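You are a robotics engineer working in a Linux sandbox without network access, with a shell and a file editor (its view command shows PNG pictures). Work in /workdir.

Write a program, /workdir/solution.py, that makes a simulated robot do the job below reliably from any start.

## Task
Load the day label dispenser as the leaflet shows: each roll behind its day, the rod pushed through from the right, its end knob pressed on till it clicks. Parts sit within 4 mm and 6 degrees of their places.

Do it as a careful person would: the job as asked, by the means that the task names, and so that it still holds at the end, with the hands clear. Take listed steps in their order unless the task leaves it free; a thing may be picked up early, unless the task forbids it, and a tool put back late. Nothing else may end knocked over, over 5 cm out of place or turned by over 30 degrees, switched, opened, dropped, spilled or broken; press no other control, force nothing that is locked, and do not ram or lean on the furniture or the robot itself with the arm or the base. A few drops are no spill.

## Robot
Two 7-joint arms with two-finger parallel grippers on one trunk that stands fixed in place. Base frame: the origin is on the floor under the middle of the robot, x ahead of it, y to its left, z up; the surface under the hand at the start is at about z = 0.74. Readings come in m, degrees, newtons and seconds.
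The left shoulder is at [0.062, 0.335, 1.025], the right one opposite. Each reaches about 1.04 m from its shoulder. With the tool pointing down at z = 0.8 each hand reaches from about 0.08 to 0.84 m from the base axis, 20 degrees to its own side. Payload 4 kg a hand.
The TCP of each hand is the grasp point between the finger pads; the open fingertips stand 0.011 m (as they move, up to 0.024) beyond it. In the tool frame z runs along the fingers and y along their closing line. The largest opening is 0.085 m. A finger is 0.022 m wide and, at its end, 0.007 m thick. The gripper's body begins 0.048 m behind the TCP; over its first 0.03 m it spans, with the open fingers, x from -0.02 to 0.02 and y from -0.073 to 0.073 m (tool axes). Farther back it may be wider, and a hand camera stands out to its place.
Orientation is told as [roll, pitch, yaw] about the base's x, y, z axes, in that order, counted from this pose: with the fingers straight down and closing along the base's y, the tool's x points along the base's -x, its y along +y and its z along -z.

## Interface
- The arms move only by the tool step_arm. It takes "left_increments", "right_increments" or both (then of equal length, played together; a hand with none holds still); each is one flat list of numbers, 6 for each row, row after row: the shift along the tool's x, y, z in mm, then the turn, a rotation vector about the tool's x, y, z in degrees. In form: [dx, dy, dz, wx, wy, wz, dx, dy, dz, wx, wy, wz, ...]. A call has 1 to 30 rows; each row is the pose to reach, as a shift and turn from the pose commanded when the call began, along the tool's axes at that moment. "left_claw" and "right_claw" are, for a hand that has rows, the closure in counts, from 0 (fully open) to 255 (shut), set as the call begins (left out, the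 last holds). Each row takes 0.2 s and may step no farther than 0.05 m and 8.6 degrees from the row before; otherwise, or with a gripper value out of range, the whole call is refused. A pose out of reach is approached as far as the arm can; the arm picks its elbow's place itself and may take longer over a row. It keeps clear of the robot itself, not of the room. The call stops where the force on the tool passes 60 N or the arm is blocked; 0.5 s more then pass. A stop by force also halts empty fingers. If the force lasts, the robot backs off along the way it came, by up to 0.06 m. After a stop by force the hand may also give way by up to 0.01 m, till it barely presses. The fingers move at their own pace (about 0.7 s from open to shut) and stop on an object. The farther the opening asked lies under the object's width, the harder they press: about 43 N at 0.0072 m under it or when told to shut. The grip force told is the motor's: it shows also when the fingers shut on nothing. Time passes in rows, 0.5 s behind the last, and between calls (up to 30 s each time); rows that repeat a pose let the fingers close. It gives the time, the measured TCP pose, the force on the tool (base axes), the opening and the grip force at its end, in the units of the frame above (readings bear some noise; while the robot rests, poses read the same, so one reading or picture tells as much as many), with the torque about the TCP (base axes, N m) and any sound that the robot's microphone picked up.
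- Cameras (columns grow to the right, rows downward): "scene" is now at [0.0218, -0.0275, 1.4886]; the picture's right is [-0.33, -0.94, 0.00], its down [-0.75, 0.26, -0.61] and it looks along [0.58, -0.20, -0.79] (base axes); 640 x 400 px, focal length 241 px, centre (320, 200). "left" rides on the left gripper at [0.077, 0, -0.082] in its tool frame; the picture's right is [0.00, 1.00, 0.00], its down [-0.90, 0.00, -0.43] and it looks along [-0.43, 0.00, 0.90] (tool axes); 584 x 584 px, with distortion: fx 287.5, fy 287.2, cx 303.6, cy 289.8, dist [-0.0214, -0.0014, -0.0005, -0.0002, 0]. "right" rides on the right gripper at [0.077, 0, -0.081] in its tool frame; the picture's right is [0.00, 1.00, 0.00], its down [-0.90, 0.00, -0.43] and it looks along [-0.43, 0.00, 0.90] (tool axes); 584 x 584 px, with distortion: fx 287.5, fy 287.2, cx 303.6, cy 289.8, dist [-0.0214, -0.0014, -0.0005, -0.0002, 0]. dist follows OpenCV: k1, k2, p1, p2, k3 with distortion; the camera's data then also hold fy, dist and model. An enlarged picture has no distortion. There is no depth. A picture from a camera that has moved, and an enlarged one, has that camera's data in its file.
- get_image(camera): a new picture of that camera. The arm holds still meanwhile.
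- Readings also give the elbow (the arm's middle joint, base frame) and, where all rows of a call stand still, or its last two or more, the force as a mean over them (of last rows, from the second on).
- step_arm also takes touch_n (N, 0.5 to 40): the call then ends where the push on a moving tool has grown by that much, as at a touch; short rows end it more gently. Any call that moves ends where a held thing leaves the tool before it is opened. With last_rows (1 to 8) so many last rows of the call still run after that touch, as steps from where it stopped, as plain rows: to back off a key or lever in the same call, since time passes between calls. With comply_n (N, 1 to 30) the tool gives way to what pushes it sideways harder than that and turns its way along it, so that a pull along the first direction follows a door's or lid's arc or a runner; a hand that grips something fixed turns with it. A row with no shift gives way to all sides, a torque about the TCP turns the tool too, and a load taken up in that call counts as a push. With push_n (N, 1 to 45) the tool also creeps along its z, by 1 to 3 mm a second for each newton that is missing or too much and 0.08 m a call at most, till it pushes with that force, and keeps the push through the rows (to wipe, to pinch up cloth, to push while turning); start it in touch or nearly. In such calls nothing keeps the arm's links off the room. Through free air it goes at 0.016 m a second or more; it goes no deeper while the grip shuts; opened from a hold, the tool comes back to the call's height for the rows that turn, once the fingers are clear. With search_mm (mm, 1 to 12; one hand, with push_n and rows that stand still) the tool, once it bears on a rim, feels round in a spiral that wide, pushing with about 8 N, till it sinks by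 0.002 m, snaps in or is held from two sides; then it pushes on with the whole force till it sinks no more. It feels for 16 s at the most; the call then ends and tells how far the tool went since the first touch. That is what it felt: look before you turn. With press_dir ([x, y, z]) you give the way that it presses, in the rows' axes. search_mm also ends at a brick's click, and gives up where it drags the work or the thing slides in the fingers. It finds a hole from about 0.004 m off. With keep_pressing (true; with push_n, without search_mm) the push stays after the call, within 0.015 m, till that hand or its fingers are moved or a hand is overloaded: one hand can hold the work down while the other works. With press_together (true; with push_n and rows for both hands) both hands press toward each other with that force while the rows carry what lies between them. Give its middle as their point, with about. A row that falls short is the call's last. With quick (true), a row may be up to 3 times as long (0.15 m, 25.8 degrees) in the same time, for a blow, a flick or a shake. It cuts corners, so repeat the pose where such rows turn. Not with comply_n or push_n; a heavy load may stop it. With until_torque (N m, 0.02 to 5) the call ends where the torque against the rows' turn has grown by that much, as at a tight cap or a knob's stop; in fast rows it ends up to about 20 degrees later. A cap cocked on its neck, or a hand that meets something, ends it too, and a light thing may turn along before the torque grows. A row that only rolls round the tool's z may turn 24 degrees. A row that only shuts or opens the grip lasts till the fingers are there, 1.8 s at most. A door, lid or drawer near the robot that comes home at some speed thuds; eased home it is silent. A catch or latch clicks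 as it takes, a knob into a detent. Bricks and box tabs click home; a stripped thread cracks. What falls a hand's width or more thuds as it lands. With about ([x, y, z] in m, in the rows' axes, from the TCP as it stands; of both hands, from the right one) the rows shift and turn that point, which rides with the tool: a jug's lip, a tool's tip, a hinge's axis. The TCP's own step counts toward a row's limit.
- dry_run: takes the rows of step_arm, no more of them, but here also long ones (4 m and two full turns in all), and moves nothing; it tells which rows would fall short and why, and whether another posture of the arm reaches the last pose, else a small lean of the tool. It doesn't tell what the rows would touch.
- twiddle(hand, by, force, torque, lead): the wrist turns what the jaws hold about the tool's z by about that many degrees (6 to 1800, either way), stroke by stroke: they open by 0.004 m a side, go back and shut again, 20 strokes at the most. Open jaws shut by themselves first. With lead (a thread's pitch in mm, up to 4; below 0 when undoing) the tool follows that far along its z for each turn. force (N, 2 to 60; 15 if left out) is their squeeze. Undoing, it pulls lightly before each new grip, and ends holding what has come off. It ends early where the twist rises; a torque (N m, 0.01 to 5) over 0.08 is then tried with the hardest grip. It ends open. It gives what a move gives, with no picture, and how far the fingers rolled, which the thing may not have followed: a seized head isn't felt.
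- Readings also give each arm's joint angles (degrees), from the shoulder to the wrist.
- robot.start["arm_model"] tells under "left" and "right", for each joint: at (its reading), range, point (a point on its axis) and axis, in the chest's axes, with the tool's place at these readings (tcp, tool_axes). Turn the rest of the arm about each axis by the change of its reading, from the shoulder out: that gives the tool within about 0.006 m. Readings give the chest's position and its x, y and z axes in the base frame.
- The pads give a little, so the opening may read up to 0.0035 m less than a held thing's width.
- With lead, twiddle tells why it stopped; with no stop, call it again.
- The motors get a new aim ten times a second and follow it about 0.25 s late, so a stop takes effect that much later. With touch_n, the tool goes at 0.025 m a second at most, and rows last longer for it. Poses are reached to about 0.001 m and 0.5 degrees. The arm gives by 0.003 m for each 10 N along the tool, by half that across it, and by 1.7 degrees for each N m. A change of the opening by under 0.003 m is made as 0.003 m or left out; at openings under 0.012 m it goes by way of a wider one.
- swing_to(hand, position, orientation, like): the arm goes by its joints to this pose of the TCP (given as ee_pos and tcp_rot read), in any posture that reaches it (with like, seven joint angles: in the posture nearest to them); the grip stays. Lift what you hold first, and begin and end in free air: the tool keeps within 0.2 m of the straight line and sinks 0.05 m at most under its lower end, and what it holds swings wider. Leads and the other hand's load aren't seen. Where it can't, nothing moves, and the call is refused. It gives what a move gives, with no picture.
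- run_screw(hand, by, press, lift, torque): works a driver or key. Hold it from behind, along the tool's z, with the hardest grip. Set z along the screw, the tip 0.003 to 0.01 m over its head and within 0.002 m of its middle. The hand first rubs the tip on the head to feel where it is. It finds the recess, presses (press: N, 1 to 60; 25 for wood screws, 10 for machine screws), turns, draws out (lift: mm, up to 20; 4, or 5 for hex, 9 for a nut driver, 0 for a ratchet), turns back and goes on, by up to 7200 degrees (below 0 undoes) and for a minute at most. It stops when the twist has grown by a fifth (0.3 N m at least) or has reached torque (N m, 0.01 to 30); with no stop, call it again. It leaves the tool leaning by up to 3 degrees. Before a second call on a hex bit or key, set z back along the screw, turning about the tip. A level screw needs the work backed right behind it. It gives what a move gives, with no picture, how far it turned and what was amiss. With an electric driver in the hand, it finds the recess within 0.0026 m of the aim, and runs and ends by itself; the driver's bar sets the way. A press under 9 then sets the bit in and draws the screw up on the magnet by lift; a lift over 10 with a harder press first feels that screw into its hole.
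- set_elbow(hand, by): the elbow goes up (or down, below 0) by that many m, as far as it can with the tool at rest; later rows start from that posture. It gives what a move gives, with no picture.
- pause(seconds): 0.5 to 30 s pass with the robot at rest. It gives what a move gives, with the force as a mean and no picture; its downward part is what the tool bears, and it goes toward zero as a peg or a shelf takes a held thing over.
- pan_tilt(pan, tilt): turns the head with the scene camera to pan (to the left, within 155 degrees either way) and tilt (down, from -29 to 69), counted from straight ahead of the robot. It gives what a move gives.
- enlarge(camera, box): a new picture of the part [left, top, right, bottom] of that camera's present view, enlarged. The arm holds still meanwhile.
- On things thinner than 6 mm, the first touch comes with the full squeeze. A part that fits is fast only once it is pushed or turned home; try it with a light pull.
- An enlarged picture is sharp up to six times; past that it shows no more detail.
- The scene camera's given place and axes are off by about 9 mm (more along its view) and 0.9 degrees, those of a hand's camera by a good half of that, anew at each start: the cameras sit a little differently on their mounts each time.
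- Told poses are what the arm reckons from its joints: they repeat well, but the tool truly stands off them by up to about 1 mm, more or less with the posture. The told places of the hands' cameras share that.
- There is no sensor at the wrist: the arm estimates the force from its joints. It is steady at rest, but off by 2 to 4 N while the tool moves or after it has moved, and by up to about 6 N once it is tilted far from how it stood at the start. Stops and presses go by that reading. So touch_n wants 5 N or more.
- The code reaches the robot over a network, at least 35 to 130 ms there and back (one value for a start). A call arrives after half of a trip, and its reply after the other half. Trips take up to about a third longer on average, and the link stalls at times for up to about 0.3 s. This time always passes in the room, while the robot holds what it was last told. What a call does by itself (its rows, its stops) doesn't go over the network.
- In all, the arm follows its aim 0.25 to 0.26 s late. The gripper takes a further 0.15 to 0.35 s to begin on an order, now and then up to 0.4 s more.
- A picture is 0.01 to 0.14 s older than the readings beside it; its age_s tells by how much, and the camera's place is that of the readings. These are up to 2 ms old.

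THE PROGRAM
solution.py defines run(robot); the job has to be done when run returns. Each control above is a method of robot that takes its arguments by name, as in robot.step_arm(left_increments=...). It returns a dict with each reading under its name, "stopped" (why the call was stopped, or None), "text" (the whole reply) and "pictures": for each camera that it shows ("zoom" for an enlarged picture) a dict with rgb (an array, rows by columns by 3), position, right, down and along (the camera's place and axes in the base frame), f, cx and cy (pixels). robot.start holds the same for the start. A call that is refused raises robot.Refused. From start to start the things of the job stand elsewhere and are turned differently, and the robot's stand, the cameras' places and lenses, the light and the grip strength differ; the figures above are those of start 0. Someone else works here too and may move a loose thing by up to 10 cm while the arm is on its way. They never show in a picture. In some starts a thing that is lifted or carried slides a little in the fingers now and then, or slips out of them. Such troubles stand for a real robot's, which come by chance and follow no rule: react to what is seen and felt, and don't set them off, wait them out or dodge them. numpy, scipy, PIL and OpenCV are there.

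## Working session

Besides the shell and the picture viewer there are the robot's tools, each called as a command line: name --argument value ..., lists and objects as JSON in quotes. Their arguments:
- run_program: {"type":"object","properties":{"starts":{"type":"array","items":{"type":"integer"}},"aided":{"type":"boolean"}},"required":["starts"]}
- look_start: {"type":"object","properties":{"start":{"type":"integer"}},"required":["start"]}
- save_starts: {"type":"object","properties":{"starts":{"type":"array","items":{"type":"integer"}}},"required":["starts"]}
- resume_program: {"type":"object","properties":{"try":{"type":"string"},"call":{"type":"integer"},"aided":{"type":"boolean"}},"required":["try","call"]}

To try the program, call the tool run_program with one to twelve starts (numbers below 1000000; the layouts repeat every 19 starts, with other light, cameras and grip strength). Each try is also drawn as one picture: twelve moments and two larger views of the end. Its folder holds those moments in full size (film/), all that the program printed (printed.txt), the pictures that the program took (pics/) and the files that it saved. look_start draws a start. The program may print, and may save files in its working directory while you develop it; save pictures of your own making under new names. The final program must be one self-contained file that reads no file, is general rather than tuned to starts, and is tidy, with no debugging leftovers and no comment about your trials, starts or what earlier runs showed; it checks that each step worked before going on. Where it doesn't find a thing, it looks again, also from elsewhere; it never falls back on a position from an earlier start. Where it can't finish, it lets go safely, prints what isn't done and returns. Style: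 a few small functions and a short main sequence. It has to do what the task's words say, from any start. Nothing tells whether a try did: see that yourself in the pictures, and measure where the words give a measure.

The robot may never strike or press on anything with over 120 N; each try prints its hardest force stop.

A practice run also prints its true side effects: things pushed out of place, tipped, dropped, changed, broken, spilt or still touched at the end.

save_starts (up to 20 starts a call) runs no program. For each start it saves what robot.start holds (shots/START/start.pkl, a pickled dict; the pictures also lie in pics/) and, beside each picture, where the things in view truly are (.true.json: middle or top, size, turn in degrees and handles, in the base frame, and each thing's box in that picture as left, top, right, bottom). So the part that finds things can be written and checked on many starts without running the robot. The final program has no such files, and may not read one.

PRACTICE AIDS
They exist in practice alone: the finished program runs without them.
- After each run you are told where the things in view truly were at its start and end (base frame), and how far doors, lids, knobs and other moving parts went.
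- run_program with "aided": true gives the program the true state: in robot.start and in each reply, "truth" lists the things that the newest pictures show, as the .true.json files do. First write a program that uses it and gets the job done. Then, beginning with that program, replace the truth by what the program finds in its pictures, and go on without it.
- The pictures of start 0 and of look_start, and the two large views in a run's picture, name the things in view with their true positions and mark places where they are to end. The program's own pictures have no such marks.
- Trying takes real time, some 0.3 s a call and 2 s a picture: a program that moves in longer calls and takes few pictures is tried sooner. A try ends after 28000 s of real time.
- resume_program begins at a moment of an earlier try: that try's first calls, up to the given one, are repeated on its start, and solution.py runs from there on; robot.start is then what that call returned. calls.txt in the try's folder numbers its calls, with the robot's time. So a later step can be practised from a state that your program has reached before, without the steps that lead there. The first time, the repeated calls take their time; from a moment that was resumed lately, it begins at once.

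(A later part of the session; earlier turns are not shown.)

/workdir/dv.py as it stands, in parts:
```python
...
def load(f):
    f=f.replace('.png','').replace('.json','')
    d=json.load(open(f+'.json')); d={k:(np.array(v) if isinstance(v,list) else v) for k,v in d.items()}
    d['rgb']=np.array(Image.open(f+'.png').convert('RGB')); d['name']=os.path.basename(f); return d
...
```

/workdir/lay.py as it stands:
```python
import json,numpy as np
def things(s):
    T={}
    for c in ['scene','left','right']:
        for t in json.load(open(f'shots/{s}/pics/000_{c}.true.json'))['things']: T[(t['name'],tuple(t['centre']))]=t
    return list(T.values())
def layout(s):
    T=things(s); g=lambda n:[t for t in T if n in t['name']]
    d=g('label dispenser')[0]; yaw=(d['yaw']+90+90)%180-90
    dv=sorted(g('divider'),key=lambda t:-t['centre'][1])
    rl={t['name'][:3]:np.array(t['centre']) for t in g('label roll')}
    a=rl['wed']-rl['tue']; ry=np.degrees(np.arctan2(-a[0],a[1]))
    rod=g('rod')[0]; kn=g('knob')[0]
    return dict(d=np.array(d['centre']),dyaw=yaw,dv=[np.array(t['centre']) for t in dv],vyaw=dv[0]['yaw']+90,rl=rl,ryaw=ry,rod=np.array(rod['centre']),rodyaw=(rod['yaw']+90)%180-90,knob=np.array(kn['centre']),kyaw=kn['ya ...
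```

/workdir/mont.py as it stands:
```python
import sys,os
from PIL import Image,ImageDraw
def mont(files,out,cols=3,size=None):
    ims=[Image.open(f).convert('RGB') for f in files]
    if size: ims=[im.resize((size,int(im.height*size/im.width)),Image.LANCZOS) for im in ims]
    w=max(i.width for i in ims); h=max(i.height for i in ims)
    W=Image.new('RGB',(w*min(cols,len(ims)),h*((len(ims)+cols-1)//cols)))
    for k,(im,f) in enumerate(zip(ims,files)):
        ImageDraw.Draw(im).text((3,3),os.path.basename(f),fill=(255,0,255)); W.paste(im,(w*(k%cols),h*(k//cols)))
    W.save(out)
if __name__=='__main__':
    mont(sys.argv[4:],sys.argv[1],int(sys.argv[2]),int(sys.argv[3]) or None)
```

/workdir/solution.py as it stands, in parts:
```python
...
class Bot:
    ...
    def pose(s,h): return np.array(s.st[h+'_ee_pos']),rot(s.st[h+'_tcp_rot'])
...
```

```bash
cd /workdir; mkdir -p dev; cat > dev/core.py <<'E'
import cv2
import numpy as np
from scipy.optimize import least_squares
from scipy.spatial.transform import Rotation

inv = np.linalg.inv
norm = np.linalg.norm
TABLE = 740.0
DOWN = np.diag([-1.0, 1.0, -1.0, 1.0])
WRIST = 310.0
REACH = 705.0


def shift(x=0.0, y=0.0, z=0.0):
    T = np.eye(4)
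    T[:3, 3] = x, y, z
    return T


def turn(x=0.0, y=0.0, z=0.0):
    T = np.eye(4)
    T[:3, :3] = Rotation.from_rotvec([x, y, z], degrees=True).as_matrix()
    return T


def twist(v):
    return shift(*v[:3]) @ turn(*v[3:6])


def untwist(T):
    return np.r_[T[:3, 3], Rotation.from_matrix(T[:3, :3]).as_rotvec(degrees=True)]


def apply(T, points):
    return np.asarray(points, float) @ T[:3, :3].T + T[:3, 3]


def heading(T):
    return np.degrees(np.arctan2(-T[0, 1], T[1, 1]))


class Hand:
    def __init__(self, robot, name):
        self.robot, self.name = robot, name
        self.side = 1 if name == "left" else -1
        self.shoulder = np.array([62.0, 335.0 * self.side, 1025.0])
        self.mount = np.eye(4)
        self.read(robot.start)

    def read(self, reply):
        self.reply = reply
        self.pose = shift(*1000 * np.array(reply[self.name + "_ee_pos"]))
        self.pose[:3, :3] = Rotation.from_euler("xyz", reply[self.name + "_tcp_rot"], degrees=True).as_matrix() @ DOWN[:3, :3]
        self.opening = 1000 * reply[self.name + "_opening"]
        self.force = np.array(reply[self.name + "_wrist_force"])
        return reply

    def reaches(self, T):
        return norm(apply(T, [0, 0, -WRIST]) - self.shoulder) < REACH

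    def move(self, *poses, step=45.0, claw=None, **options):
        path, last = [], self.pose
        for goal in poses:
            way = untwist(inv(last) @ goal)
            n = int(max(norm(way[:3]) / step, norm(way[3:]) / 8.0)) + 1
            path += [last @ twist(way * (i + 1) / n) for i in range(n)]
            last = goal
        if claw is not None:
            options[self.name + "_claw"] = claw
        while path:
            rows = [float(v) for T in path[:30] for v in untwist(inv(self.pose) @ T)]
            path = path[30:]
            self.read(self.robot.step_arm(**{self.name + "_increments": rows}, **options))
            if self.reply["stopped"]:
                return False
        return True

    def claw(self, claw):
        self.read(self.robot.step_arm(**{self.name + "_increments": [0.0] * 6, self.name + "_claw": claw}))
        return self.opening
E
cat > dev/t.py <<'E'
def run(robot):
    L,R=Hand(robot,'left'),Hand(robot,'right')
    np.set_printoptions(precision=1,suppress=True)
    for h in (L,R):
        r=robot.swing_to(hand=h.name,position=[.42,.40*h.side,1.0],orientation=[0,0,180],like=[0,20,0,90,0,70,0]); h.read(r)
        print(r['stopped'],r['clock'],r[h.name+'_joint angles'],r[h.name+'_elbow'],r[h.name+'_tcp_rot'])
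    for c in (30,60,90,120,150,180,210,230,255,210,120,0): print(c,L.claw(c),L.reply['clock'])
    for c in (0,50,100,180,255):
        L.move(shift(420,400,780)@turn(z=180)@DOWN,claw=c); L.claw(c); f0=L.force
        L.move(shift(420,400,740)@turn(z=180)@DOWN,step=2,touch_n=6)
        print(c,L.opening,L.pose[:3,3],f0,L.force,L.reply['stopped'])
    print(L.reply['text'])
    L.move(shift(420,400,1000)@turn(z=180)@DOWN)
    robot.get_image(camera='left')
    for sp,p in ((270,(600,-100,850)),(180,(600,-100,850)),(270,(400,400,850)),(90,(600,0,900))):
        L.move(shift(*p)@turn(z=sp)@DOWN); print(L.reply['stopped'],L.pose[:3,3],L.reply['left_joint angles'],L.reply['left_elbow'])
    robot.get_image(camera='scene')
E
cat dev/core.py dev/t.py > solution.py
```

```text
(no output)
```

run_program --starts '[0]' --aided true

```text
start 0: the program ran to its end; ended at 75 s after 36 calls; force stops 0; side effects: none; picture: runs/006_start0/film.png
truly, at the start (base frame, m): label dispenser middle [0.562, -0.042, 0.768], turned -94.0 degrees; roll divider middle [0.457, -0.3, 0.786], turned -86.0 degrees; roll divider middle [0.46, -0.342, 0.786], turned -86.0 degrees; roll divider middle [0.463, -0.384, 0.786], turned -86.0 degrees; roll divider middle [0.466, -0.426, 0.786], turned -86.0 degrees; roll divider middle [0.469, -0.468, 0.786], turned -86.0 degrees; roll divider middle [0.472, -0.51, 0.786], turned -86.0 degrees; monday label roll middle [0.412, 0.025, 0.773], turned -88.0 degrees; tuesday label roll middle [0.393, -0.142, 0.773], turned -88.0 degrees; wednesday label roll middle [0.432, 0.192, 0.773], turned -88.0 degrees; thursday label roll middle [0.399, -0.086, 0.773], turned -88.0 degrees; friday label roll middle [0.425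, 0.136, 0.773], turned -88.0 degrees; saturday label roll middle [0.406, -0.031, 0.773], turned -88.0 degrees; sunday label roll middle [0.419, 0.08, 0.773], turned -88.0 degrees; dispenser rod middle [0.719, -0.187, 0.767], turned -172.0 degrees; end knob middle [0.676, 0.178, 0.76], turned -26.0 degrees
truly, at the end (base frame, m): label dispenser middle [0.562, -0.042, 0.768], turned -94.0 degrees; roll divider middle [0.457, -0.3, 0.786], turned -86.0 degrees; roll divider middle [0.46, -0.342, 0.786], turned -86.0 degrees; roll divider middle [0.463, -0.384, 0.786], turned -86.0 degrees; roll divider middle [0.466, -0.426, 0.786], turned -86.0 degrees; roll divider middle [0.469, -0.468, 0.786], turned -86.0 degrees; roll divider middle [0.472, -0.51, 0.786], turned -86.0 degrees; monday label roll middle [0.412, 0.025, 0.773], turned -88.0 degrees; tuesday label roll middle [0.393, -0.142, 0.773], turned -88.0 degrees; wednesday label roll middle [0.432, 0.192, 0.773], turned -88.0 degrees; thursday label roll middle [0.399, -0.086, 0.773], turned -88.0 degrees; friday label roll middle [0.425, 0.136, 0.773], turned -88.0 degrees; saturday label roll middle [0.406, -0.031, 0.773], turned -88.0 degrees; sunday label roll middle [0.419, 0.08, 0.773], turned -88.0 degrees; dispenser rod middle [0.719, -0.187, 0.767], turned -172.0 degrees; end knob middle [0.676, 0.178, 0.76], turned -26.0 degrees
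5 0.0 26.5
210 14.7 27.7
120 44.699999999999996 28.9
0 84.9 30.2
0 85.2 [420.  399.8 751. ] [ 0.7  0.2 -0.6] [-0.3  1.4  1.3] stopped in row 18 (left hand): the force on the tool changed by as much as was asked; the commanded pose now lies on the row's line, as far along as the tool got
50 68.7 [420.4 400.  756.6] [ 0.8  0.6 -1.5] [-0.3  0.3 -0.6] stopped in row 14 (left hand): the force on the tool changed by as much as was asked; the commanded pose now lies on the row's line, as far along as the tool got
100 51.9 [419.9 400.  760.8] [ 0.7  1.2 -0.9] [0.3 0.7 1. ] stopped in row 12 (left hand): the force on the tool changed by as much as was asked; the commanded pose now lies on the row's line, as far along as the tool got
180 24.9 [419.2 399.8 763.9] [ 0.9  0.5 -0.1] [0.3 0.4 1.4] stopped in row 11 (left hand): the force on the tool changed by as much as was asked; the commanded pose now lies on the row's line, as far along as the tool got
255 0.0 [421.  400.  764.2] [ 1.   0.3 -0.1] [1.1 0.5 0.9] stopped in row 11 (left hand): the force on the tool changed by as much as was asked; the commanded pose now lies on the row's line, as far along as the tool got
clock: 57.0
left_ee_pos: [0.421, 0.4, 0.7642]
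left_tcp_rot: [0.0, -0.2, 179.9]
left_wrist_force: [1.1, 0.5, 0.9]
left_wrist_torque: [0.04, 0.27, 0.13]
left_opening: 0.0
left_gripper_force: 34.0
left_joint angles: [-10.3, 36.2, 1.2, 121.4, -1.7, 22.5, 12.9]
left_elbow: [0.304, 0.38, 1.364]
right_ee_pos: [0.4204, -0.3998, 1.0]
right_tcp_rot: [-0.2, -0.2, 179.9]
right_wrist_force: [-1.1, -1.1, -2.9]
right_wrist_torque: [0.19, -0.08, -0.03]
right_opening: 0.0852
right_gripper_force: 0.0
right_joint angles: [-9.4, 11.1, 2.3, 103.0, -0.6, 66.2, 11.8]
right_elbow: [0.1389, -0.3488, 1.438]
left joints allow a turn about the tool's z of: [230.0, -250.0]
chest position: [-0.0, 0.0001, 1.0249]
chest axes: [[1.0, 0.0, 0.0], [0.0, 1.0, 0.0], [0.0, 0.0, 1.0]]
head pan, tilt: [-19.5, 52.4]
stopped in row 11 (left hand): the force on the tool changed by as much as was asked; the commanded pose now lies on the row's line, as far along as the tool got
None [ 601.2 -100.3  850. ] [44.5, 65.6, 24.8, 33.4, -22.4, 84.0, -121.5] [0.3381, 0.0651, 1.196]
None [599.8 -99.6 849.5] [40.9, 64.0, 9.9, 35.3, -9.3, 81.0, -34.7] [0.35, 0.0861, 1.2081]
None [400.5 399.  850.4] [14.5, 24.9, 34.5, 122.0, -22.0, 39.3, -55.0] [0.236, 0.2911, 1.405]
None [600.2   1.7 900.2] [26.6, 51.9, -12.1, 53.0, 10.2, 75.9, 52.9] [0.3581, 0.187, 1.285]
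```

```bash
cd /workdir; head -16 runs/006_start0/printed.txt | cut -c1-200
```

```text
None 7.2 [-7.5, 10.7, 4.6, 103.4, -1.1, 65.9, 12.3] [0.137, 0.3459, 1.438] [0.1, 0.1, -179.8]
None 16.3 [-9.4, 11.0, 2.3, 103.0, -0.6, 66.2, 11.8] [0.1389, -0.3488, 1.438] [-0.2, -0.2, 179.9]
30 75.30000000000001 17.4
60 65.10000000000001 18.6
90 55.199999999999996 19.8
120 45.3 21.0
150 35.1 22.2
180 25.2 23.1
210 15.299999999999999 24.4
230 8.7 25.5
255 0.0 26.5
210 14.7 27.7
120 44.699999999999996 28.9
0 84.9 30.2
0 85.2 [420.  399.8 751. ] [ 0.7  0.2 -0.6] [-0.3  1.4  1.3] stopped in row 18 (left hand): the force on the tool changed by as much as was asked; the commanded pose now lies on the row's line, as far
50 68.7 [420.4 400.  756.6] [ 0.8  0.6 -1.5] [-0.3  0.3 -0.6] stopped in row 14 (left hand): the force on the tool changed by as much as was asked; the commanded pose now lies on the row's line, as fa
```

```bash
cd /workdir; cat > dev/vis.py <<'E'


# ---------------------------------------------------------------- pictures

PITCH = 31.0
STRIP = (-51.0, 10.4)
DAYS = {"Monday": (220, 1.1), "Tuesday": (48, 1.35), "Wednesday": (1, 1.15), "Thursday": (21, 0.62),
        "Friday": (133, 0.85), "Saturday": (25, 1.35), "Sunday": None}
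UPRIGHT = np.array([1, 1, 0, 0, 0, 1.0])


class View:
    def __init__(self, picture, mount=np.eye(4)):
        self.told = shift(*1000 * picture["position"])
        axes = np.stack([picture["right"], picture["down"], picture["along"]], 1)
        self.told[:3, :3] = Rotation.from_matrix(axes).as_matrix()
        self.pose = self.told @ mount
        self.f = np.array([picture["f"], picture.get("fy", picture["f"])])
        self.centre = np.array([picture["cx"], picture["cy"]]) - 0.5
        self.dist = np.array(picture.get("dist", np.zeros(5)), float)
        self.rgb = picture["rgb"].astype(np.float32)
        self.size = np.array(self.rgb.shape[1::-1])

    def project(self, points, pose=None):
        q = apply(inv(self.pose if pose is None else pose), points)
        x, y = np.moveaxis(np.clip(q[..., :2] / np.maximum(q[..., 2:], 1.0), -2.5, 2.5), -1, 0)
        k1, k2, p1, p2, _ = self.dist
        r = x * x + y * y
        s = 1 + r * (k1 + r * k2)
        bent = [x * s + 2 * p1 * x * y + p2 * (r + 2 * x * x), y * s + p1 * (r + 2 * y * y) + 2 * p2 * x * y]
        return self.centre + self.f * np.stack(bent, -1)

    def shows(self, uv, margin=0):
        return ((uv >= margin) & (uv <= self.size - 1 - margin)).all(-1)

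    def sample(self, uv, image=None):
        return cv2.remap(self.rgb if image is None else image, uv.astype(np.float32), None, cv2.INTER_LINEAR, borderMode=cv2.BORDER_REPLICATE)


GRID = np.stack(np.meshgrid(np.arange(250.0, 1000, 2.5), np.arange(-720.0, 720, 2.5), indexing="ij"), -1)


def plan(view, height):
    uv = view.project(np.dstack([GRID, np.full(GRID.shape[:2], TABLE + height)]))
    rgb, seen = view.sample(uv), view.shows(uv)
    pixels = view.sample(uv)[seen]
    grey = pixels.mean(1)
    table = np.median(pixels[grey > np.percentile(grey, 50)], 0)
    return np.where(seen[..., None], rgb / table, 1.0).astype(np.float32)


def likeness(rgb, colour):
    hue, sat, val = np.moveaxis(cv2.cvtColor(rgb, cv2.COLOR_RGB2HSV), -1, 0)
    if colour is None:
        return np.clip((0.55 - val) / 0.2, 0, 1) * np.clip((0.4 - sat) / 0.15, 0, 1)
    off = (hue - colour[0] + 180) % 360 - 180
    return np.exp(-(off / 14) ** 2 - (np.log((val + 0.01) / colour[1]) / 0.55) ** 2) * np.clip((sat - 0.25) / 0.2, 0, 1)


def peaks(maps, spots, yaws, count):
    best, best_yaw = np.full(GRID.shape[:2], -1.0), np.zeros(GRID.shape[:2])
    for yaw in yaws:
        total = 0
        for image, (x, y) in zip(maps, apply(turn(z=yaw), spots)[:, :2] / 2.5):
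            total = total + cv2.warpAffine(image, np.array([[1, 0, -y], [0, 1, -x]]), image.shape[::-1])
        best_yaw[total > best] = yaw
        best = np.maximum(best, total)
    found = []
    for _ in range(count):
        i, j = np.unravel_index(best.argmax(), best.shape)
        found.append((best[i, j], shift(*GRID[i, j], TABLE) @ turn(z=best_yaw[i, j])))
        cv2.circle(best, (int(j), int(i)), 4, -1, -1)
    return found


def match(view, outline, T, reach):
    points, tangents, outward, sign = outline(apply(inv(T), view.pose[:3, 3]))
    uv = view.project(apply(T, points))
    along = view.project(apply(T, points + 0.1 * tangents)) - uv
    normal = along[:, ::-1] * [1, -1] / (norm(along, axis=1)[:, None] + 1e-9)
    normal *= np.where((normal * (view.project(apply(T, points + 0.1 * outward)) - uv)).sum(1) < 0, -1, 1)[:, None]
    scale = view.f[0] / np.maximum(apply(inv(view.pose) @ T, points)[:, 2], 1)
    inside = view.shows(uv, 4)
    points, uv, normal, scale, sign = points[inside], uv[inside], normal[inside], scale[inside], sign[inside]
    if not len(points):
        return points, uv, normal, scale, np.zeros(0, bool)
    span = np.maximum(reach * scale, 1.5)
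    steps = np.arange(-np.ceil(span.max()) - 3, np.ceil(span.max()) + 3.1, 0.5)
    line = uv[:, None] + steps[:, None] * normal[:, None]
    side = normal[:, None, ::-1] * [1, -1]
    profile = sum(np.log(view.sample(line + k * side) + 15) for k in (-1.5, 0, 1.5)) / 3
    slope = gaussian_filter1d(profile, 2.0, axis=1, order=1) * 2
    strength = np.where(sign[:, None] == 0, norm(slope, axis=2), (slope * sign[:, None, None]).max(2))
    crest = (strength >= np.roll(strength, 1, 1)) & (strength > np.roll(strength, -1, 1)) & (np.abs(steps) <= span[:, None])
    k = (crest * np.maximum(strength, 0) ** 0.5 * np.exp(-(steps / span[:, None]) ** 2)).argmax(1).clip(1, len(steps) - 2)
    a, b, c = (strength[np.arange(len(k)), k + d] for d in (-1, 0, 1))
    offset = steps[k] + 0.25 * np.clip((a - c) / (a - 2 * b + c - 1e-9), -2, 2)
    return points, uv + offset[:, None] * normal, normal, scale, crest[np.arange(len(k)), k] & (b > 0.02)


def fit(views, outline, T, slack, reaches=(4, 2.5, 1.5, 1)):
    free, start, v = np.flatnonzero(slack), T, np.zeros(6)
    for reach in reaches:
        matches = [match(view, outline, T, reach) for view in views]

        def misses(values):
            v[free] = values
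            moved = start @ twist(v)
            return np.concatenate([(((view.project(apply(moved, p)) - uv) * n).sum(1) / scale)[ok]
                                   for view, (p, uv, n, scale, ok) in zip(views, matches)])

        def cost(values):
            e = misses(values) / (0.25 * reach)
            return np.r_[np.sign(e) * np.sqrt(np.log1p(e * e)), values / np.asarray(slack)[free]]

        miss = misses(least_squares(cost, v[free], method="lm").x)
        T = start @ twist(v)
    return T, (np.abs(miss) < 0.5).sum() / max(sum(len(m[0]) for m in matches), 20)


def bay(i):
    return (3 - i) * PITCH


def strip_outline(eye):
    rows = []
    for i in range(7):
        for s in (-1, 1):
            for t in (-0.35, -0.12, 0.12, 0.35):
                rows.append([s * 9.6, bay(i) + t * 27.8, 0, 0, 1, 0, s, 0, 0])
                rows.append([t * 19.2, bay(i) + s * 13.9, 0, 1, 0, 0, 0, s, 0])
    rows = np.array(rows)
    return rows[:, :3] + [STRIP[0], 0, STRIP[1]], rows[:, 3:6], rows[:, 6:], np.ones(len(rows))


def find_dispenser(view, slack=(10, 10, 5, 1, 1, 5)):
    rgb = plan(view, STRIP[1])
    maps = [cv2.blur(likeness(rgb, colour), (11, 11)) for colour in DAYS.values()]
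    guesses = peaks(maps, [[0, bay(i), 0] for i in range(7)], range(0, 360, 3), 4)
    fits = [fit([view], strip_outline, T @ shift(-STRIP[0]), slack, (6, 4, 3, 2, 1)) + (score,) for score, T in guesses]
    return max(fits, key=lambda f: f[1])
E
sed -i 's/^from scipy.optimize/from scipy.ndimage import gaussian_filter1d\nfrom scipy.optimize/' dev/core.py
cat > ld.py <<'E'
exec(open('/workdir/dev/core.py').read()+open('/workdir/dev/vis.py').read())
from dv import load,loadrun
from PIL import Image
np.set_printoptions(precision=1,suppress=True,linewidth=200)
E
cat > t1.py <<'E'
from ld import *
from lay import layout
import time
for s in range(19):
  l=layout(s); o=f'{s}'
  for c in ('scene','left','right'):
    t=time.time(); T,q,sc=find_dispenser(View(load(f'shots/{s}/pics/000_{c}')))
    o+=f" | {apply(T,[-10.5,0,28])-1000*l['d']} {heading(T)-l['dyaw']:.1f} q{q:.2f} s{sc:.1f}"
  print(o,round(time.time()-t,1))
E
python t1.py
```

```text
0 | [-204.8  -36.7    9. ] 177.7 q0.19 s2.4 | [  5.4  -0.7 -16.4] 0.0 q0.50 s2.9 | [-5.2 12.5 -9.5] 0.2 q0.81 s1.5 1.4
1 | [-19.8   5.    0.1] -0.5 q0.21 s2.1 | [ 3.6  3.  -5. ] 0.0 q0.76 s3.5 | [ 5.9  5.3 -9.8] 0.1 q0.60 s3.5 1.5
2 | [-4.7 -6.4  1. ] 0.4 q0.22 s2.4 | [ 3.9  1.  -7. ] -0.3 q0.76 s3.5 | [  6.9   4.9 -12.5] 0.2 q0.43 s3.1 2.1
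3 | [-226.7  -66.1   -6.8] -168.4 q0.21 s2.3 | [  0.6  -6.5 -15.1] -1.2 q0.60 s3.1 | [  5.1   9.6 -10.4] -0.3 q0.61 s3.6 1.8
4 | [-22.5  10.1  -1.4] -0.1 q0.20 s2.2 | [ 6.2 -3.4 -8. ] -1.0 q0.59 s3.1 | [  9.3  -1.8 -10.4] -0.3 q0.60 s3.3 1.7
5 | [-196.5  -85.    -1.5] 172.8 q0.19 s2.2 | [ -0.6   9.7 -17. ] 0.7 q0.43 s2.5 | [ 13.2   2.6 -19.7] 0.2 q0.58 s3.3 1.9
6 | [  6.4   4.4 -20.4] 1.0 q0.37 s2.7 | [-4.7 -2.9 -6.3] 0.1 q0.62 s3.4 | [ 0.4  4.9 -9.7] -0.7 q0.54 s3.1 1.5
7 | [-204.6  -12.4   -0.7] -154.8 q0.17 s2.4 | [  2.9   0.7 -10.6] 0.2 q0.64 s3.2 | [  6.1   4.2 -20.9] 0.5 q0.60 s3.2 1.8
8 | [-211.4   -7.2   -3.6] 167.5 q0.23 s2.3 | [ 12.7  -0.3 -11.4] -0.2 q0.63 s3.3 | [-238.1   18.6   -2.6] 169.1 q0.31 s2.5 1.6
9 | [-16.   11.1   3.9] 8.5 q0.19 s2.2 | [ -0.8 -10.2  -2. ] -0.9 q0.44 s3.2 | [  7.6  -6.3 -12. ] -0.2 q0.62 s3.4 1.8
10 | [-152.3   -0.9    7.1] -173.1 q0.19 s2.0 | [-0.3 -8.3 -6.3] -0.6 q0.42 s3.3 | [ 7.   8.3 -8.9] -0.5 q0.59 s3.3 1.8
11 | [-193.7  -91.4    5. ] 186.1 q0.17 s2.5 | [-5.   2.3 -8.3] -1.0 q0.47 s3.1 | [  2.3  12.9 -12.5] 0.6 q0.52 s3.4 1.8
12 | [-198.4   10.1   -0.4] 174.9 q0.20 s2.4 | [ 0.6 -1.   1.2] -1.1 q0.62 s3.3 | [ 10.    3.3 -11.6] 0.5 q0.57 s3.5 1.7
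13 | [-7.9 -8.6 -3.9] 0.3 q0.20 s2.5 | [ 3.7 -5.6 -8.5] 0.5 q0.46 s3.2 | [  6.    1.2 -14.8] 0.5 q0.70 s3.3 1.5
14 | [-198.8  107.7    9.3] -173.7 q0.23 s2.6 | [ 3.8 -7.8 -9. ] -0.3 q0.68 s3.2 | [ 1.2 10.2 -5.9] 0.2 q0.58 s3.2 2.0
15 | [-153.4  -21.8   -5.3] -170.5 q0.21 s2.5 | [ 9.3 -5.8 -2. ] -0.2 q0.62 s3.3 | [ 3.7 15.4 -9.5] 0.6 q0.63 s2.9 1.8
16 | [-176.2  -10.5   -3.5] -198.7 q0.28 s2.3 | [  4.2   0.3 -22.9] 0.3 q0.39 s2.7 | [ -0.1   9.5 -11.9] 1.2 q0.55 s3.0 2.1
17 | [-195.4    9.1   -9.5] -176.9 q0.20 s2.1 | [ 3.9  1.7 -8.5] -0.0 q0.42 s3.1 | [ 3.4 -1.5 -6.2] 1.1 q0.50 s2.7 2.0
18 | [-205.2   55.4    4.2] -178.4 q0.19 s2.2 | [-213.9   25.2   -3.5] -182.1 q0.20 s2.4 | [-186.8   77.9    2.2] -178.9 q0.25 s2.6 2.5
```

```bash
cd /workdir; python - <<'E'
s=open('dev/vis.py').read()
s=s.replace("""    profile = sum(np.log(view.sample(line + k * side) + 15) for k in (-1.5, 0, 1.5)) / 3
    slope = gaussian_filter1d(profile, 2.0, axis=1, order=1) * 2
""","""    profile = sum(view.sample(line + k * side) for k in (-1.5, 0, 1.5)) / 3
    slope = 2 * gaussian_filter1d(profile, 1.6, axis=1, order=1) / (profile.mean((1, 2), keepdims=True) + 20)
""")
s=s.replace("""    free, start, v = np.flatnonzero(slack), T, np.zeros(6)
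""","""    slack = np.r_[slack, 0.1]
    free, start, v = np.flatnonzero(slack), T, np.zeros(7)
""")
s=s.replace("""(((view.project(apply(moved, p)) - uv) * n).sum(1) / scale)[ok]""","""((((view.project(apply(moved, p)) - uv) * n).sum(1) + v[6]) / scale)[ok]""")
s=s.replace("values / np.asarray(slack)[free]","values / slack[free]").replace("np.r_[slack, 0.1]","np.r_[slack, 0.3]")
open('dev/vis.py','w').write(s)
E
python t1.py
```

```text
0 | [-202.3  -36.2    0.6] 177.2 q0.23 s2.4 | [  3.4   0.6 -11.6] 0.2 q0.81 s2.9 | [-7.   6.3 -3.3] -0.3 q0.92 s1.5 1.5
1 | [-24.6   3.5   4.1] -0.0 q0.28 s2.1 | [ 2.2  3.6 -2.2] -0.2 q0.91 s3.5 | [ 3.3  4.2 -4.7] -0.0 q0.90 s3.5 2.0
2 | [-5.7 -5.   2.6] 1.1 q0.38 s2.4 | [ 2.5  1.8 -3.8] -0.3 q0.89 s3.5 | [ 3.1  2.7 -4.1] -0.2 q0.77 s3.1 1.9
3 | [-26.3   9.2  -2.6] -0.1 q0.31 s2.1 | [ -1.7  -5.  -10.2] -1.0 q0.81 s3.1 | [0.6 3.8 0.3] -0.8 q0.92 s3.6 1.9
4 | [-32.5  10.6  11.5] 1.0 q0.38 s2.2 | [1.9 1.2 1.5] -0.1 q0.87 s3.1 | [ 6.6 -3.1 -5.1] -0.5 q0.83 s3.3 1.6
5 | [-181.9  -88.3   -6.5] -177.4 q0.21 s2.4 | [  7.2  10.7 -17.7] 0.0 q0.79 s2.9 | [  8.8  -0.4 -12.7] -0.2 q0.84 s3.3 2.0
6 | [-1.   3.6 -8.1] 0.3 q0.63 s2.7 | [-6.7 -1.  -0. ] 0.3 q0.90 s3.4 | [-0.1  3.3 -6.6] -0.7 q0.92 s3.1 1.6
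7 | [-206.6  -14.8    1.6] -150.2 q0.24 s2.4 | [ 1.2  1.7 -6.8] 0.0 q0.83 s3.2 | [-0.2  0.4 -9.9] 0.1 q0.83 s3.2 1.8
8 | [-214.9   -7.9    1.9] 168.2 q0.29 s2.4 | [ 9.3  1.5 -5.6] 0.4 q0.87 s3.3 | [-241.6   15.1    5.9] 169.0 q0.35 s2.5 1.8
9 | [-11.5   7.4  -6. ] 0.7 q0.42 s2.2 | [-2.8 -8.8  3.3] -0.5 q0.79 s3.2 | [ 4.5 -8.3 -5.8] -0.3 q0.91 s3.4 1.7
10 | [-147.2    1.   -22.8] -171.6 q0.25 s2.0 | [-3.2 -5.5  0. ] -0.2 q0.86 s3.3 | [ 3.1  5.5 -0.7] -1.0 q0.83 s3.3 1.7
11 | [  6.7 -15.9  -0.8] 1.2 q0.28 s2.5 | [-7.6  4.8 -1.8] -0.5 q0.82 s3.1 | [-1.   9.2 -5.2] 0.5 q0.84 s3.4 1.6
12 | [ 7.5 -7.5 -2.4] -0.1 q0.32 s2.6 | [-2.9  0.7  6.5] -0.9 q0.87 s3.3 | [ 7.5  1.5 -7.9] 0.3 q0.80 s3.5 1.6
13 | [-9.5 -6.7 -2.6] 0.6 q0.34 s2.5 | [ 1.7 -3.9 -3.9] 0.5 q0.85 s3.2 | [ 3.3 -2.9 -6.7] -0.1 q0.95 s3.3 1.7
14 | [-9.   1.3  6.7] -0.5 q0.31 s2.8 | [ 0.6 -4.9 -3.7] 0.2 q0.92 s3.2 | [-3.6  7.   2.2] -0.3 q0.84 s3.2 1.7
15 | [ 4.4  8.1 -1. ] 8.1 q0.29 s2.5 | [ 6.7 -3.7  4.3] 0.3 q0.88 s3.3 | [-1.4  6.6  2.8] 0.2 q0.94 s2.9 1.9
16 | [-191.4   -9.3   -7.6] -200.8 q0.23 s2.2 | [  4.2  -0.1 -25.1] 0.2 q0.77 s2.7 | [-2.1  8.7 -8.9] 0.9 q0.77 s3.0 1.4
17 | [-194.1    8.9  -11.4] -178.1 q0.23 s2.1 | [ 2.7  3.4 -5.8] 0.0 q0.84 s3.1 | [ 3.4 -4.6 -0.7] 0.6 q0.88 s2.7 2.1
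18 | [-203.1   53.8   -2.9] -179.3 q0.25 s2.2 | [-140.3  329.9    3.2] -0.5 q0.25 s2.1 | [-212.1   77.    -2.7] -181.0 q0.32 s2.3 2.2
```

```bash
cd /workdir; python - <<'E'
s=open('dev/core.py').read()
s=s[:s.index("    def claw(")]
s=s.replace("""        self.read(robot.start)
""","""        self.read(robot.start)
        self.lens = inv(self.pose) @ View(robot.start["pictures"][name]).told
""")
s=s.replace("claw=None, **options","width=None, **options").replace("""        if claw is not None:
            options[self.name + "_claw"] = claw
""","""        if width is not None:
            options[self.name + "_claw"] = int(np.clip(3 * (85 - width), 0, 255))
""")
s+='''    def grip(self, width):
        self.read(self.robot.step_arm(**{self.name + "_increments": [0.0] * 6, self.name + "_claw": int(np.clip(3 * (85 - width), 0, 255))}))
        return self.opening

    def travel(self, goal, clear=870.0, **options):
        up, over = self.pose.copy(), goal.copy()
        up[2, 3], over[2, 3] = max(up[2, 3], clear), max(over[2, 3], clear)
        return self.move(up, over, goal, **options)

    def rest_pose(self):
        return shift(380, 430 * self.side, 980) @ turn(z=180) @ DOWN

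    def park(self):
        if norm(self.pose[:3, 3] - self.rest_pose()[:3, 3]) > 10:
            self.travel(self.rest_pose())

    def vantage(self, target, distance, spin=180, lean=0):
        way = target[:2] - self.shoulder[:2]
        axis = np.array([way[1], -way[0]]) / norm(way)
        for angle in range(lean, 60, 3):
            T = shift(*target) @ turn(*(angle * axis)) @ turn(z=spin) @ DOWN @ shift(0.15 * distance, 0, -distance) @ shift(*-self.lens[:3, 3])
            if self.reaches(T):
                break
        return T

    def look(self, points=None):
        if points is None:
            return View(self.robot.get_image(camera=self.name)["pictures"][self.name], self.mount)
        view = View(self.robot.start["pictures"][self.name])
        uv = view.project(points, self.pose @ self.lens @ self.mount).clip(0, view.size)
        half = min(max(np.ptp(uv, axis=0).max() / 2 + 8, 48), view.size[0] / 2)
        middle = ((uv.min(0) + uv.max(0)) / 2).clip(half, view.size - half)
        box = [int(v) for v in np.r_[middle - half, middle + half]]
        return View(self.robot.enlarge(camera=self.name, box=box)["pictures"]["zoom"], self.mount)
'''
open('dev/core.py','w').write(s)
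E
cat > dev/job0.py <<'E'


STRIP_CORNERS = np.array([[STRIP[0] + x, y, STRIP[1]] for x in (-12, 12) for y in (-110, 110)])
np.set_printoptions(precision=1,suppress=True,linewidth=200)

def calibrate(hand, D):
    seen = []
    for distance, spin, lean in ((320, 180, 0), (220, 90, 0), (220, 180, 35), (200, 180, 0), (220, 270, 0), (220, 270, 30)):
        hand.travel(hand.vantage(apply(D, [-30, 0, 10]), distance, spin, lean))
        view = hand.look(apply(D, STRIP_CORNERS * [1, 1.1, 1]))
        T, support, _ = find_dispenser(view)
        T, support = fit([view], strip_outline, T, (10, 10, 10, 3, 3, 3), (2, 1, 1))
        print('cal', hand.name, hand.reply['stopped'], untwist(T), round(support, 2), hand.reply[hand.name+'_joint angles'])
        if support > 0.5:
            seen.append((view, view.project(apply(T, STRIP_CORNERS))))

    def misses(v):
        corners = apply(D @ twist([*v[6:9], 0, 0, v[9]]), STRIP_CORNERS)
        errors = [(view.project(corners, view.told @ twist(v[:6])) - uv).ravel() * 220 / view.f[0] for view, uv in seen]
        return np.r_[np.concatenate(errors) / 0.3, v[:6] / [5, 5, 5, .5, .5, .5], (D[2, 3] + v[8] - TABLE) / 1.0]
    s = least_squares(misses, np.zeros(10))
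    hand.mount = twist(s.x[:6])
    D = D @ twist([*s.x[6:9], 0, 0, s.x[9]])
    print('mount', np.round(s.x[:6], 2).tolist(), 'D', np.round(untwist(D), 2).tolist(), 'rms', 0.3 * s.fun.std())
    return D


def tips(width):
    return np.interp(width, [0, 25, 52, 69, 85], [24.2, 23.9, 20.8, 16.6, 11])


def hold(lean, spin, depth, side=0):
    return turn(y=-lean) @ turn(x=side) @ turn(z=spin) @ DOWN @ shift(z=depth)


def least_lean(hand, frames):
    for lean in range(0, 60, 3):
        if all(hand.reaches(T @ hold(lean, 0, -12)) for T in frames):
            return lean
    return 99


def truth(robot, name):
    out = {}
    for r in [robot.start]:
        for t in r['truth']:
            if name in t['name']: out[tuple(t['centre'])] = t
    return sorted(out.values(), key=lambda t: -t['centre'][1])


def where(hand, D):
    hand.travel(hand.vantage(apply(D, [-51, 0, 10]), 230, 180 + heading(D)))
    view = hand.look(apply(D, STRIP_CORNERS))
    T, q = fit([view], strip_outline, D, (5, 5, 1, 0, 0, 3))
    print('  D', hand.name, np.round(untwist(T), 2).tolist(), round(q, 2))
    return T


def run(robot):
    L, R = Hand(robot, 'left'), Hand(robot, 'right')
    D = max((find_dispenser(View(robot.start['pictures'][c])) for c in ('left', 'right')), key=lambda f: f[1])[0]
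    D = shift(*D[:2, 3], TABLE) @ turn(z=heading(D))
    for h in (L, R):
        p = h.rest_pose()
        h.read(robot.swing_to(hand=h.name, position=list(p[:3, 3] / 1000), orientation=[0, 0, 180], like=[0, 20, 0, 90, 0, 70, 0]))
    for h in (L, R):
        D = calibrate(h, D); h.park()
    dv = [shift(*1000 * np.array(t['centre'])) @ turn(z=t['yaw'] + 90) @ shift(z=-38) for t in truth(robot, 'divider')]
    G = shift(z=66)
    for i, V in enumerate(dv):
        S = D @ shift(0, bay(i + .5), 10)
        lean, h = min(((least_lean(h, [T @ G @ shift(z=z) for T in (V, S) for z in (0, 85)]), h) for h in (R, L)), key=lambda a: a[0])
        (L if h is R else R).park()
        H = G @ hold(lean, 180, -12)
        h.travel(shift(z=30) @ V @ H, width=22)
        h.move(V @ H, step=15)
        w = h.grip(0); print('div', i, h.name, lean, w, h.force)
        box = np.array([[x, y, z] for x in (-35, 35) for y in (-5, 5) for z in (0, 76)])
        if i in (0, 3): h.look(); h.look(apply(V, box))
        h.move(shift(z=85) @ V @ H)
        if i in (0, 3): h.look(apply(h.pose @ inv(H), box))
        h.travel(shift(z=28) @ S @ H, clear=915)
        if i in (0, 3): h.look(); h.look(apply(h.pose @ inv(H), box))
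        f0 = h.force
        h.move(shift(z=-3) @ S @ H, step=4, touch_n=8)
        print('   in', untwist(inv(S) @ h.pose @ inv(H)), h.force - f0, (h.reply['stopped'] or '')[:40], h.reply[h.name+'_joint angles'])
        h.grip(14)
        h.move(shift(z=40) @ h.pose, step=20)
    D = where(h, D)
    rl = {t['name'].split()[0].capitalize(): np.array(t['centre']) * 1000 for t in truth(robot, 'label roll')}
    a = rl['Wednesday'] - rl['Tuesday']; ry = np.degrees(np.arctan2(-a[0], a[1]))
    for i, day in enumerate(DAYS):
        V = shift(*rl[day]) @ turn(z=ry); S = D @ shift(0, bay(i), 35.5)
        lean, h = min(((least_lean(h, [S @ shift(z=z) for z in (0, 80)]) + .3 * least_lean(h, [V @ shift(z=z) for z in (0, 80)]), h) for h in (L, R)), key=lambda a: a[0])
        (L if h is R else R).park()
        l0, l1 = [least_lean(h, [T @ shift(z=z) for z in (0, 80)]) for T in (V, S)]
        H0, H1 = [hold(l, 180 + 90 * h.side, 6 - tips(51)) for l in (l0, l1)]
        h.travel(shift(z=40) @ V @ H0, width=70)
        h.move(V @ H0, step=15)
        w = h.grip(45); print('roll', day, h.name, l0, l1, w, h.reply[h.name + '_gripper_force'])
        h.move(shift(z=100) @ V @ H0)
        h.travel(shift(z=82) @ S @ H1, clear=880)
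        if i in (0, 3): h.look()
        f0 = h.force
        h.move(shift(z=-2) @ S @ H1, step=5, touch_n=7)
        print('   in', untwist(inv(S) @ h.pose @ inv(H1)), h.force - f0, (h.reply['stopped'] or '')[:40], h.reply[h.name+'_joint angles'])
        h.move(shift(z=2) @ h.pose)
        h.grip(57)
        h.move(shift(z=80) @ h.pose, step=20)
    D = where(h, D)
    h.look()
    h.park()
E
cat dev/core.py dev/vis.py dev/job0.py > solution.py
```

```text
(no output)
```

run_program --starts '[0]' --aided true

```text
start 0: the program ran to its end; ended at 294 s after 158 calls; force stops 0; side effects: none; picture: runs/007_start0/film.png
truly, at the start (base frame, m): label dispenser middle [0.562, -0.042, 0.768], turned -94.0 degrees; roll divider middle [0.457, -0.3, 0.786], turned -86.0 degrees; roll divider middle [0.46, -0.342, 0.786], turned -86.0 degrees; roll divider middle [0.463, -0.384, 0.786], turned -86.0 degrees; roll divider middle [0.466, -0.426, 0.786], turned -86.0 degrees; roll divider middle [0.469, -0.468, 0.786], turned -86.0 degrees; roll divider middle [0.472, -0.51, 0.786], turned -86.0 degrees; monday label roll middle [0.412, 0.025, 0.773], turned -88.0 degrees; tuesday label roll middle [0.393, -0.142, 0.773], turned -88.0 degrees; wednesday label roll middle [0.432, 0.192, 0.773], turned -88.0 degrees; thursday label roll middle [0.399, -0.086, 0.773], turned -88.0 degrees; friday label roll middle [0.425, 0.136, 0.773], turned -88.0 degrees; saturday label roll middle [0.406, -0.031, 0.773], turned -88.0 degrees; sunday label roll middle [0.419, 0.08, 0.773], turned -88.0 degrees; dispenser rod middle [0.719, -0.187, 0.767], turned -172.0 degrees; end knob middle [0.676, 0.178, 0.76], turned -26.0 degrees
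truly, at the end (base frame, m): label dispenser middle [0.562, -0.042, 0.768], turned -94.0 degrees; roll divider middle [0.562, 0.011, 0.781], turned -116.0 degrees; roll divider middle [0.568, -0.013, 0.784], turned -95.0 degrees; roll divider middle [0.568, -0.037, 0.794], turned -94.0 degrees; roll divider middle [0.57, -0.057, 0.788], turned -94.0 degrees; roll divider middle [0.571, -0.069, 0.797], turned -93.0 degrees; roll divider middle [0.567, -0.14, 0.788], turned -95.0 degrees; monday label roll middle [0.587, 0.051, 0.787], turned 178.0 degrees; tuesday label roll middle [0.77, 0.039, 0.766], turned 178.0 degrees; wednesday label roll middle [0.579, 0.012, 0.807], turned -111.0 degrees; thursday label roll middle [0.717, 0.048, 0.766], turned -165.0 degrees; friday label roll middle [0.567, -0.089, 0.778], turned -147.0 degrees; saturday label roll middle [0.649, -0.135, 0.766], turned 15.0 degrees; sunday label roll middle [0.565, -0.123, 0.791], turned 108.0 degrees; dispenser rod middle [0.719, -0.187, 0.767], turned -172.0 degrees; end knob middle [0.676, 0.178, 0.76], turned -26.0 degrees
6, 126.5, 98.0, 19.6, -27.8]
mount [7.5, 1.21, -3.01, -1.29, -2.83, 3.7] D [569.87, -43.56, 746.76, 0.0, 0.0, -8.78] rms 2.776543085149778
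div 0 right 0 2.7 [ 0.3 -1.8  0.3]
   in [ 1.3  0.4 13.8  0.2 -0.  -0. ] [-1.4  1.   1. ] stopped in row 7 (right hand): the force [20.0, 59.9, -38.9, 55.5, 34.3, 74.1, -61.3]
div 1 right 0 2.7 [ 0.8 -1.  -1.7]
   in [-0.1  0.6 13.   0.   0.  -0.2] [-0.3  0.5 -0.2] stopped in row 8 (right hand): the force [16.5, 57.2, -38.9, 62.0, 33.9, 71.1, -61.3]
div 2 right 0 2.7 [-0.2 -0.1 -0.5]
   in [ 0.6  1.1 13.   0.1 -0.3 -0. ] [0.1 0.5 0.7] stopped in row 7 (right hand): the force [12.7, 54.7, -39.0, 68.2, 33.9, 67.8, -60.7]
div 3 right 0 2.7 [ 1.2 -0.7 -1.1]
   in [ 0.2 -0.7 13.5 -0.3 -0.1 -0. ] [-0.7  0.  -1.1] stopped in row 7 (right hand): the force [8.9, 52.8, -39.8, 72.9, 34.2, 66.1, -59.9]
div 4 right 0 2.7 [ 0.5 -1.5 -0.6]
   in [-0.2 -0.  13.7  0.   0.  -0.1] [0.  0.3 0.6] stopped in row 7 (right hand): the force [4.7, 51.0, -40.6, 77.5, 34.3, 63.9, -58.7]
div 5 right 0 2.7 [ 0.4 -0.7 -0.8]
   in [-0.   0.3 13.6 -0.   0.1  0.1] [ 0.6 -0.3  0.9] stopped in row 6 (right hand): the force [0.8, 49.4, -41.3, 81.4, 34.5, 62.2, -57.1]
  D right [570.58, -47.34, 747.9, 0.0, 0.0, -8.63] 0.79
roll Monday left 0 0 51.3 25.1
   in [ 0.4 -0.4 74.9 -0.1 -0.   0.1] [ 1.4 -1.1  0.9] stopped in row 4 (left hand): the force  [48.3, 52.2, 43.4, 67.6, -34.7, 72.7, -88.1]
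roll Tuesday left 0 0 50.7 25.0
   in [ 1.9  3.2 29.1  0.2 -0.1  0. ] [2.  1.7 0.8] stopped in row 13 (left hand): the force [49.5, 56.3, 41.0, 67.2, -35.7, 68.5, -90.5]
roll Wednesday left 0 0 51.3 25.1
   in [ 1.3  0.1 37.5  0.  -0.3  0.1] [1.3 1.5 1.2] stopped in row 12 (left hand): the force [51.5, 57.1, 41.3, 63.3, -35.8, 71.0, -94.5]
roll Thursday left 0 0 51.3 25.5
   in [-0.  -0.7 69.3 -0.2 -0.1  0. ] [1.2 0.  2. ] stopped in row 5 (left hand): the force  [52.7, 57.0, 41.8, 56.6, -35.2, 77.1, -99.2]
roll Friday left 0 0 50.7 25.3
   in [ 0.5 -3.2 46.2 -0.6 -0.   0. ] [-1.1 -0.1  0. ] stopped in row 10 (left hand): the force [53.2, 60.2, 39.8, 52.7, -35.4, 76.6, -102.9]
roll Saturday left 0 0 50.7 25.0
   in [ 0.7 -0.3 42.5 -0.2 -0.1 -0.2] [-1.   0.6  2.4] stopped in row 10 (left hand): the force [53.6, 62.5, 38.3, 47.2, -34.2, 78.5, -107.2]
roll Sunday left 0 0 50.7 24.7
   in [ 0.4  1.8 41.1  0.3  0.   0. ] [1.  1.4 1.2] stopped in row 11 (left hand): the force [53.6, 65.3, 36.7, 39.7, -33.0, 81.8, -112.4]
  D left [570.76, -45.45, 742.82, 0.0, 0.0, -8.33] 0.3
```

```bash
cd /workdir; head -14 runs/007_start0/printed.txt | cut -c1-200; cd runs/007_start0/pics; python /workdir/mont.py /tmp/a.png 6 300 $(ls *zoom.png | head -12)
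```

```text
cal left None [569.6 -39.6 731.5  -0.4  -0.3  -3.8] 1.0 [34.4, 39.7, -9.9, 60.1, 6.5, 80.4, -43.4]
cal left None [574.6 -39.6 730.9   0.1   0.2  -3.8] 1.0 [19.2, 47.0, -29.2, 71.0, 22.7, 67.7, 40.9]
cal left None [574.8 -42.6 731.3  -0.6   0.   -4.1] 1.0 [41.1, 29.2, -0.9, 130.6, -10.2, -15.0, -31.0]
cal left None [570.2 -38.8 732.1  -0.5  -0.9  -3.8] 1.0 [44.7, 43.2, 8.1, 76.2, -6.3, 60.9, -35.4]
cal left None [568.6 -43.7 731.2  -0.1  -0.4  -3.8] 1.0 [52.5, 52.4, 29.0, 57.3, -23.4, 75.4, -117.7]
cal left None [572.4 -46.6 732.3  -0.2  -0.3  -3.7] 1.0 [62.3, 30.1, 28.2, 113.0, -53.1, 15.0, -82.6]
mount [5.14, 3.83, -9.13, 0.32, -0.54, 0.01] D [571.63, -41.84, 740.75, 0.0, 0.0, -4.03] rms 0.1765461310606703
cal right None [576.5 -42.3 743.9   0.3   0.1  -4.3] 1.0 [27.8, 33.8, -9.0, 70.6, 5.2, 76.0, -36.4]
cal right None [570.4 -48.  744.3  -0.1  -0.2  -4.3] 1.0 [41.3, 45.2, 13.2, 68.4, -9.9, 67.6, -117.8]
cal right None [577.7 -33.2 740.1  -1.4  -7.1  -4.5] 0.61 [58.4, 29.1, 30.9, 138.5, 32.1, -23.5, -69.6]
cal right None [576.1 -42.9 744.9   0.3  -0.6  -4.3] 1.0 [18.1, 41.6, -26.3, 84.6, 19.8, 58.6, -49.2]
cal right None [571.2 -36.8 743.9   0.1   0.6  -4.3] 1.0 [2.5, 48.3, -48.0, 78.5, 36.7, 69.1, 36.3]
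cal right None [568.  -37.9 745.1   0.    0.3  -4.1] 1.0 [-9.6, 33.2, -45.6, 126.5, 98.0, 19.6, -27.8]
mount [7.5, 1.21, -3.01, -1.29, -2.83, 3.7] D [569.87, -43.56, 746.76, 0.0, 0.0, -8.78] rms 2.776543085149778
```

View /tmp/a.png

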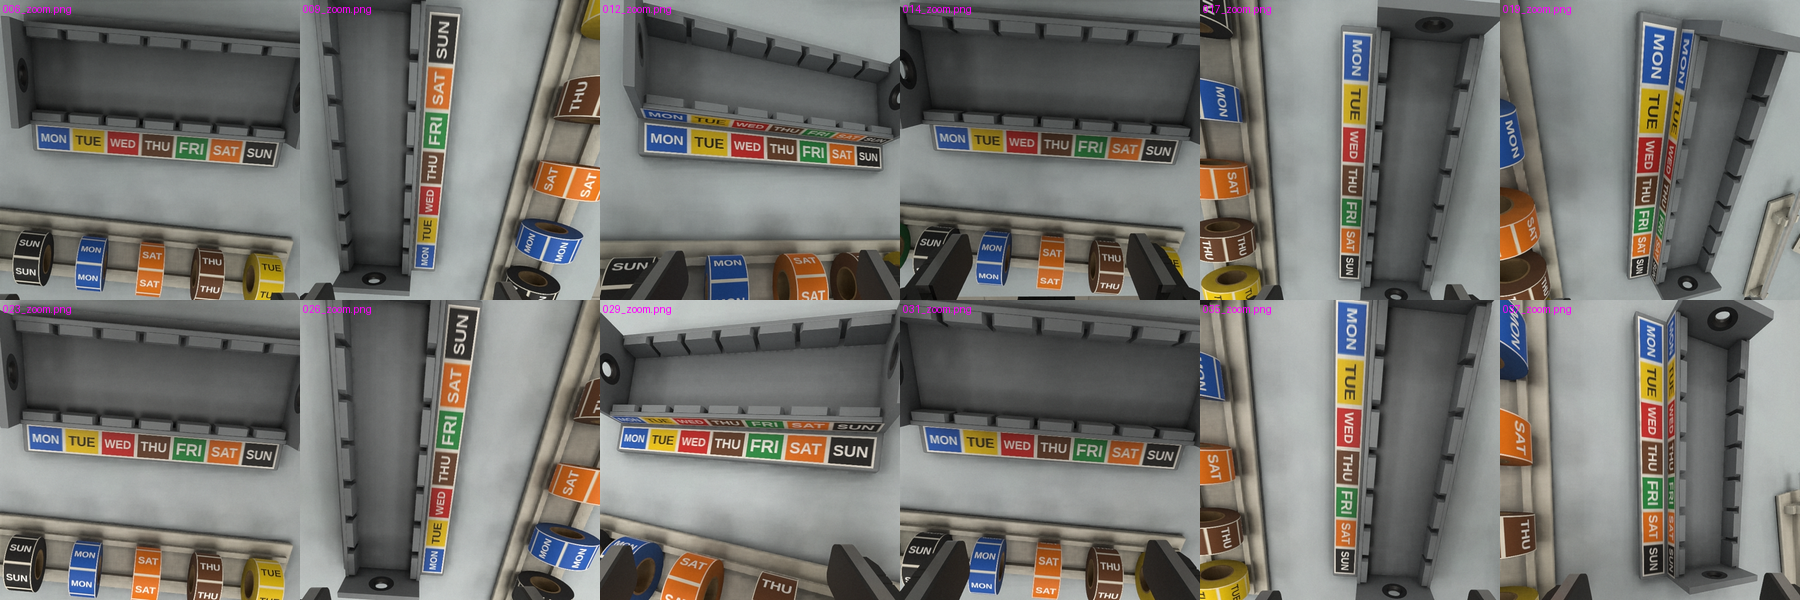

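```bash
cd /workdir/runs/007_start0/pics; ls *.png | tail -n +16 | tr '\n' ' '; F=($(ls *.png | tail -n +16)); python /workdir/mont.py /tmp/a.png 4 450 ${F[@]:0:5} ${F[8]} ${F[11]} ${F[14]}
```

```text
044_right.png 045_zoom.png 047_zoom.png 049_right.png 050_zoom.png 079_right.png 080_zoom.png 082_zoom.png 084_right.png 085_zoom.png 110_zoom.png 119_left.png 151_left.png 187_zoom.png 188_left.png 
```

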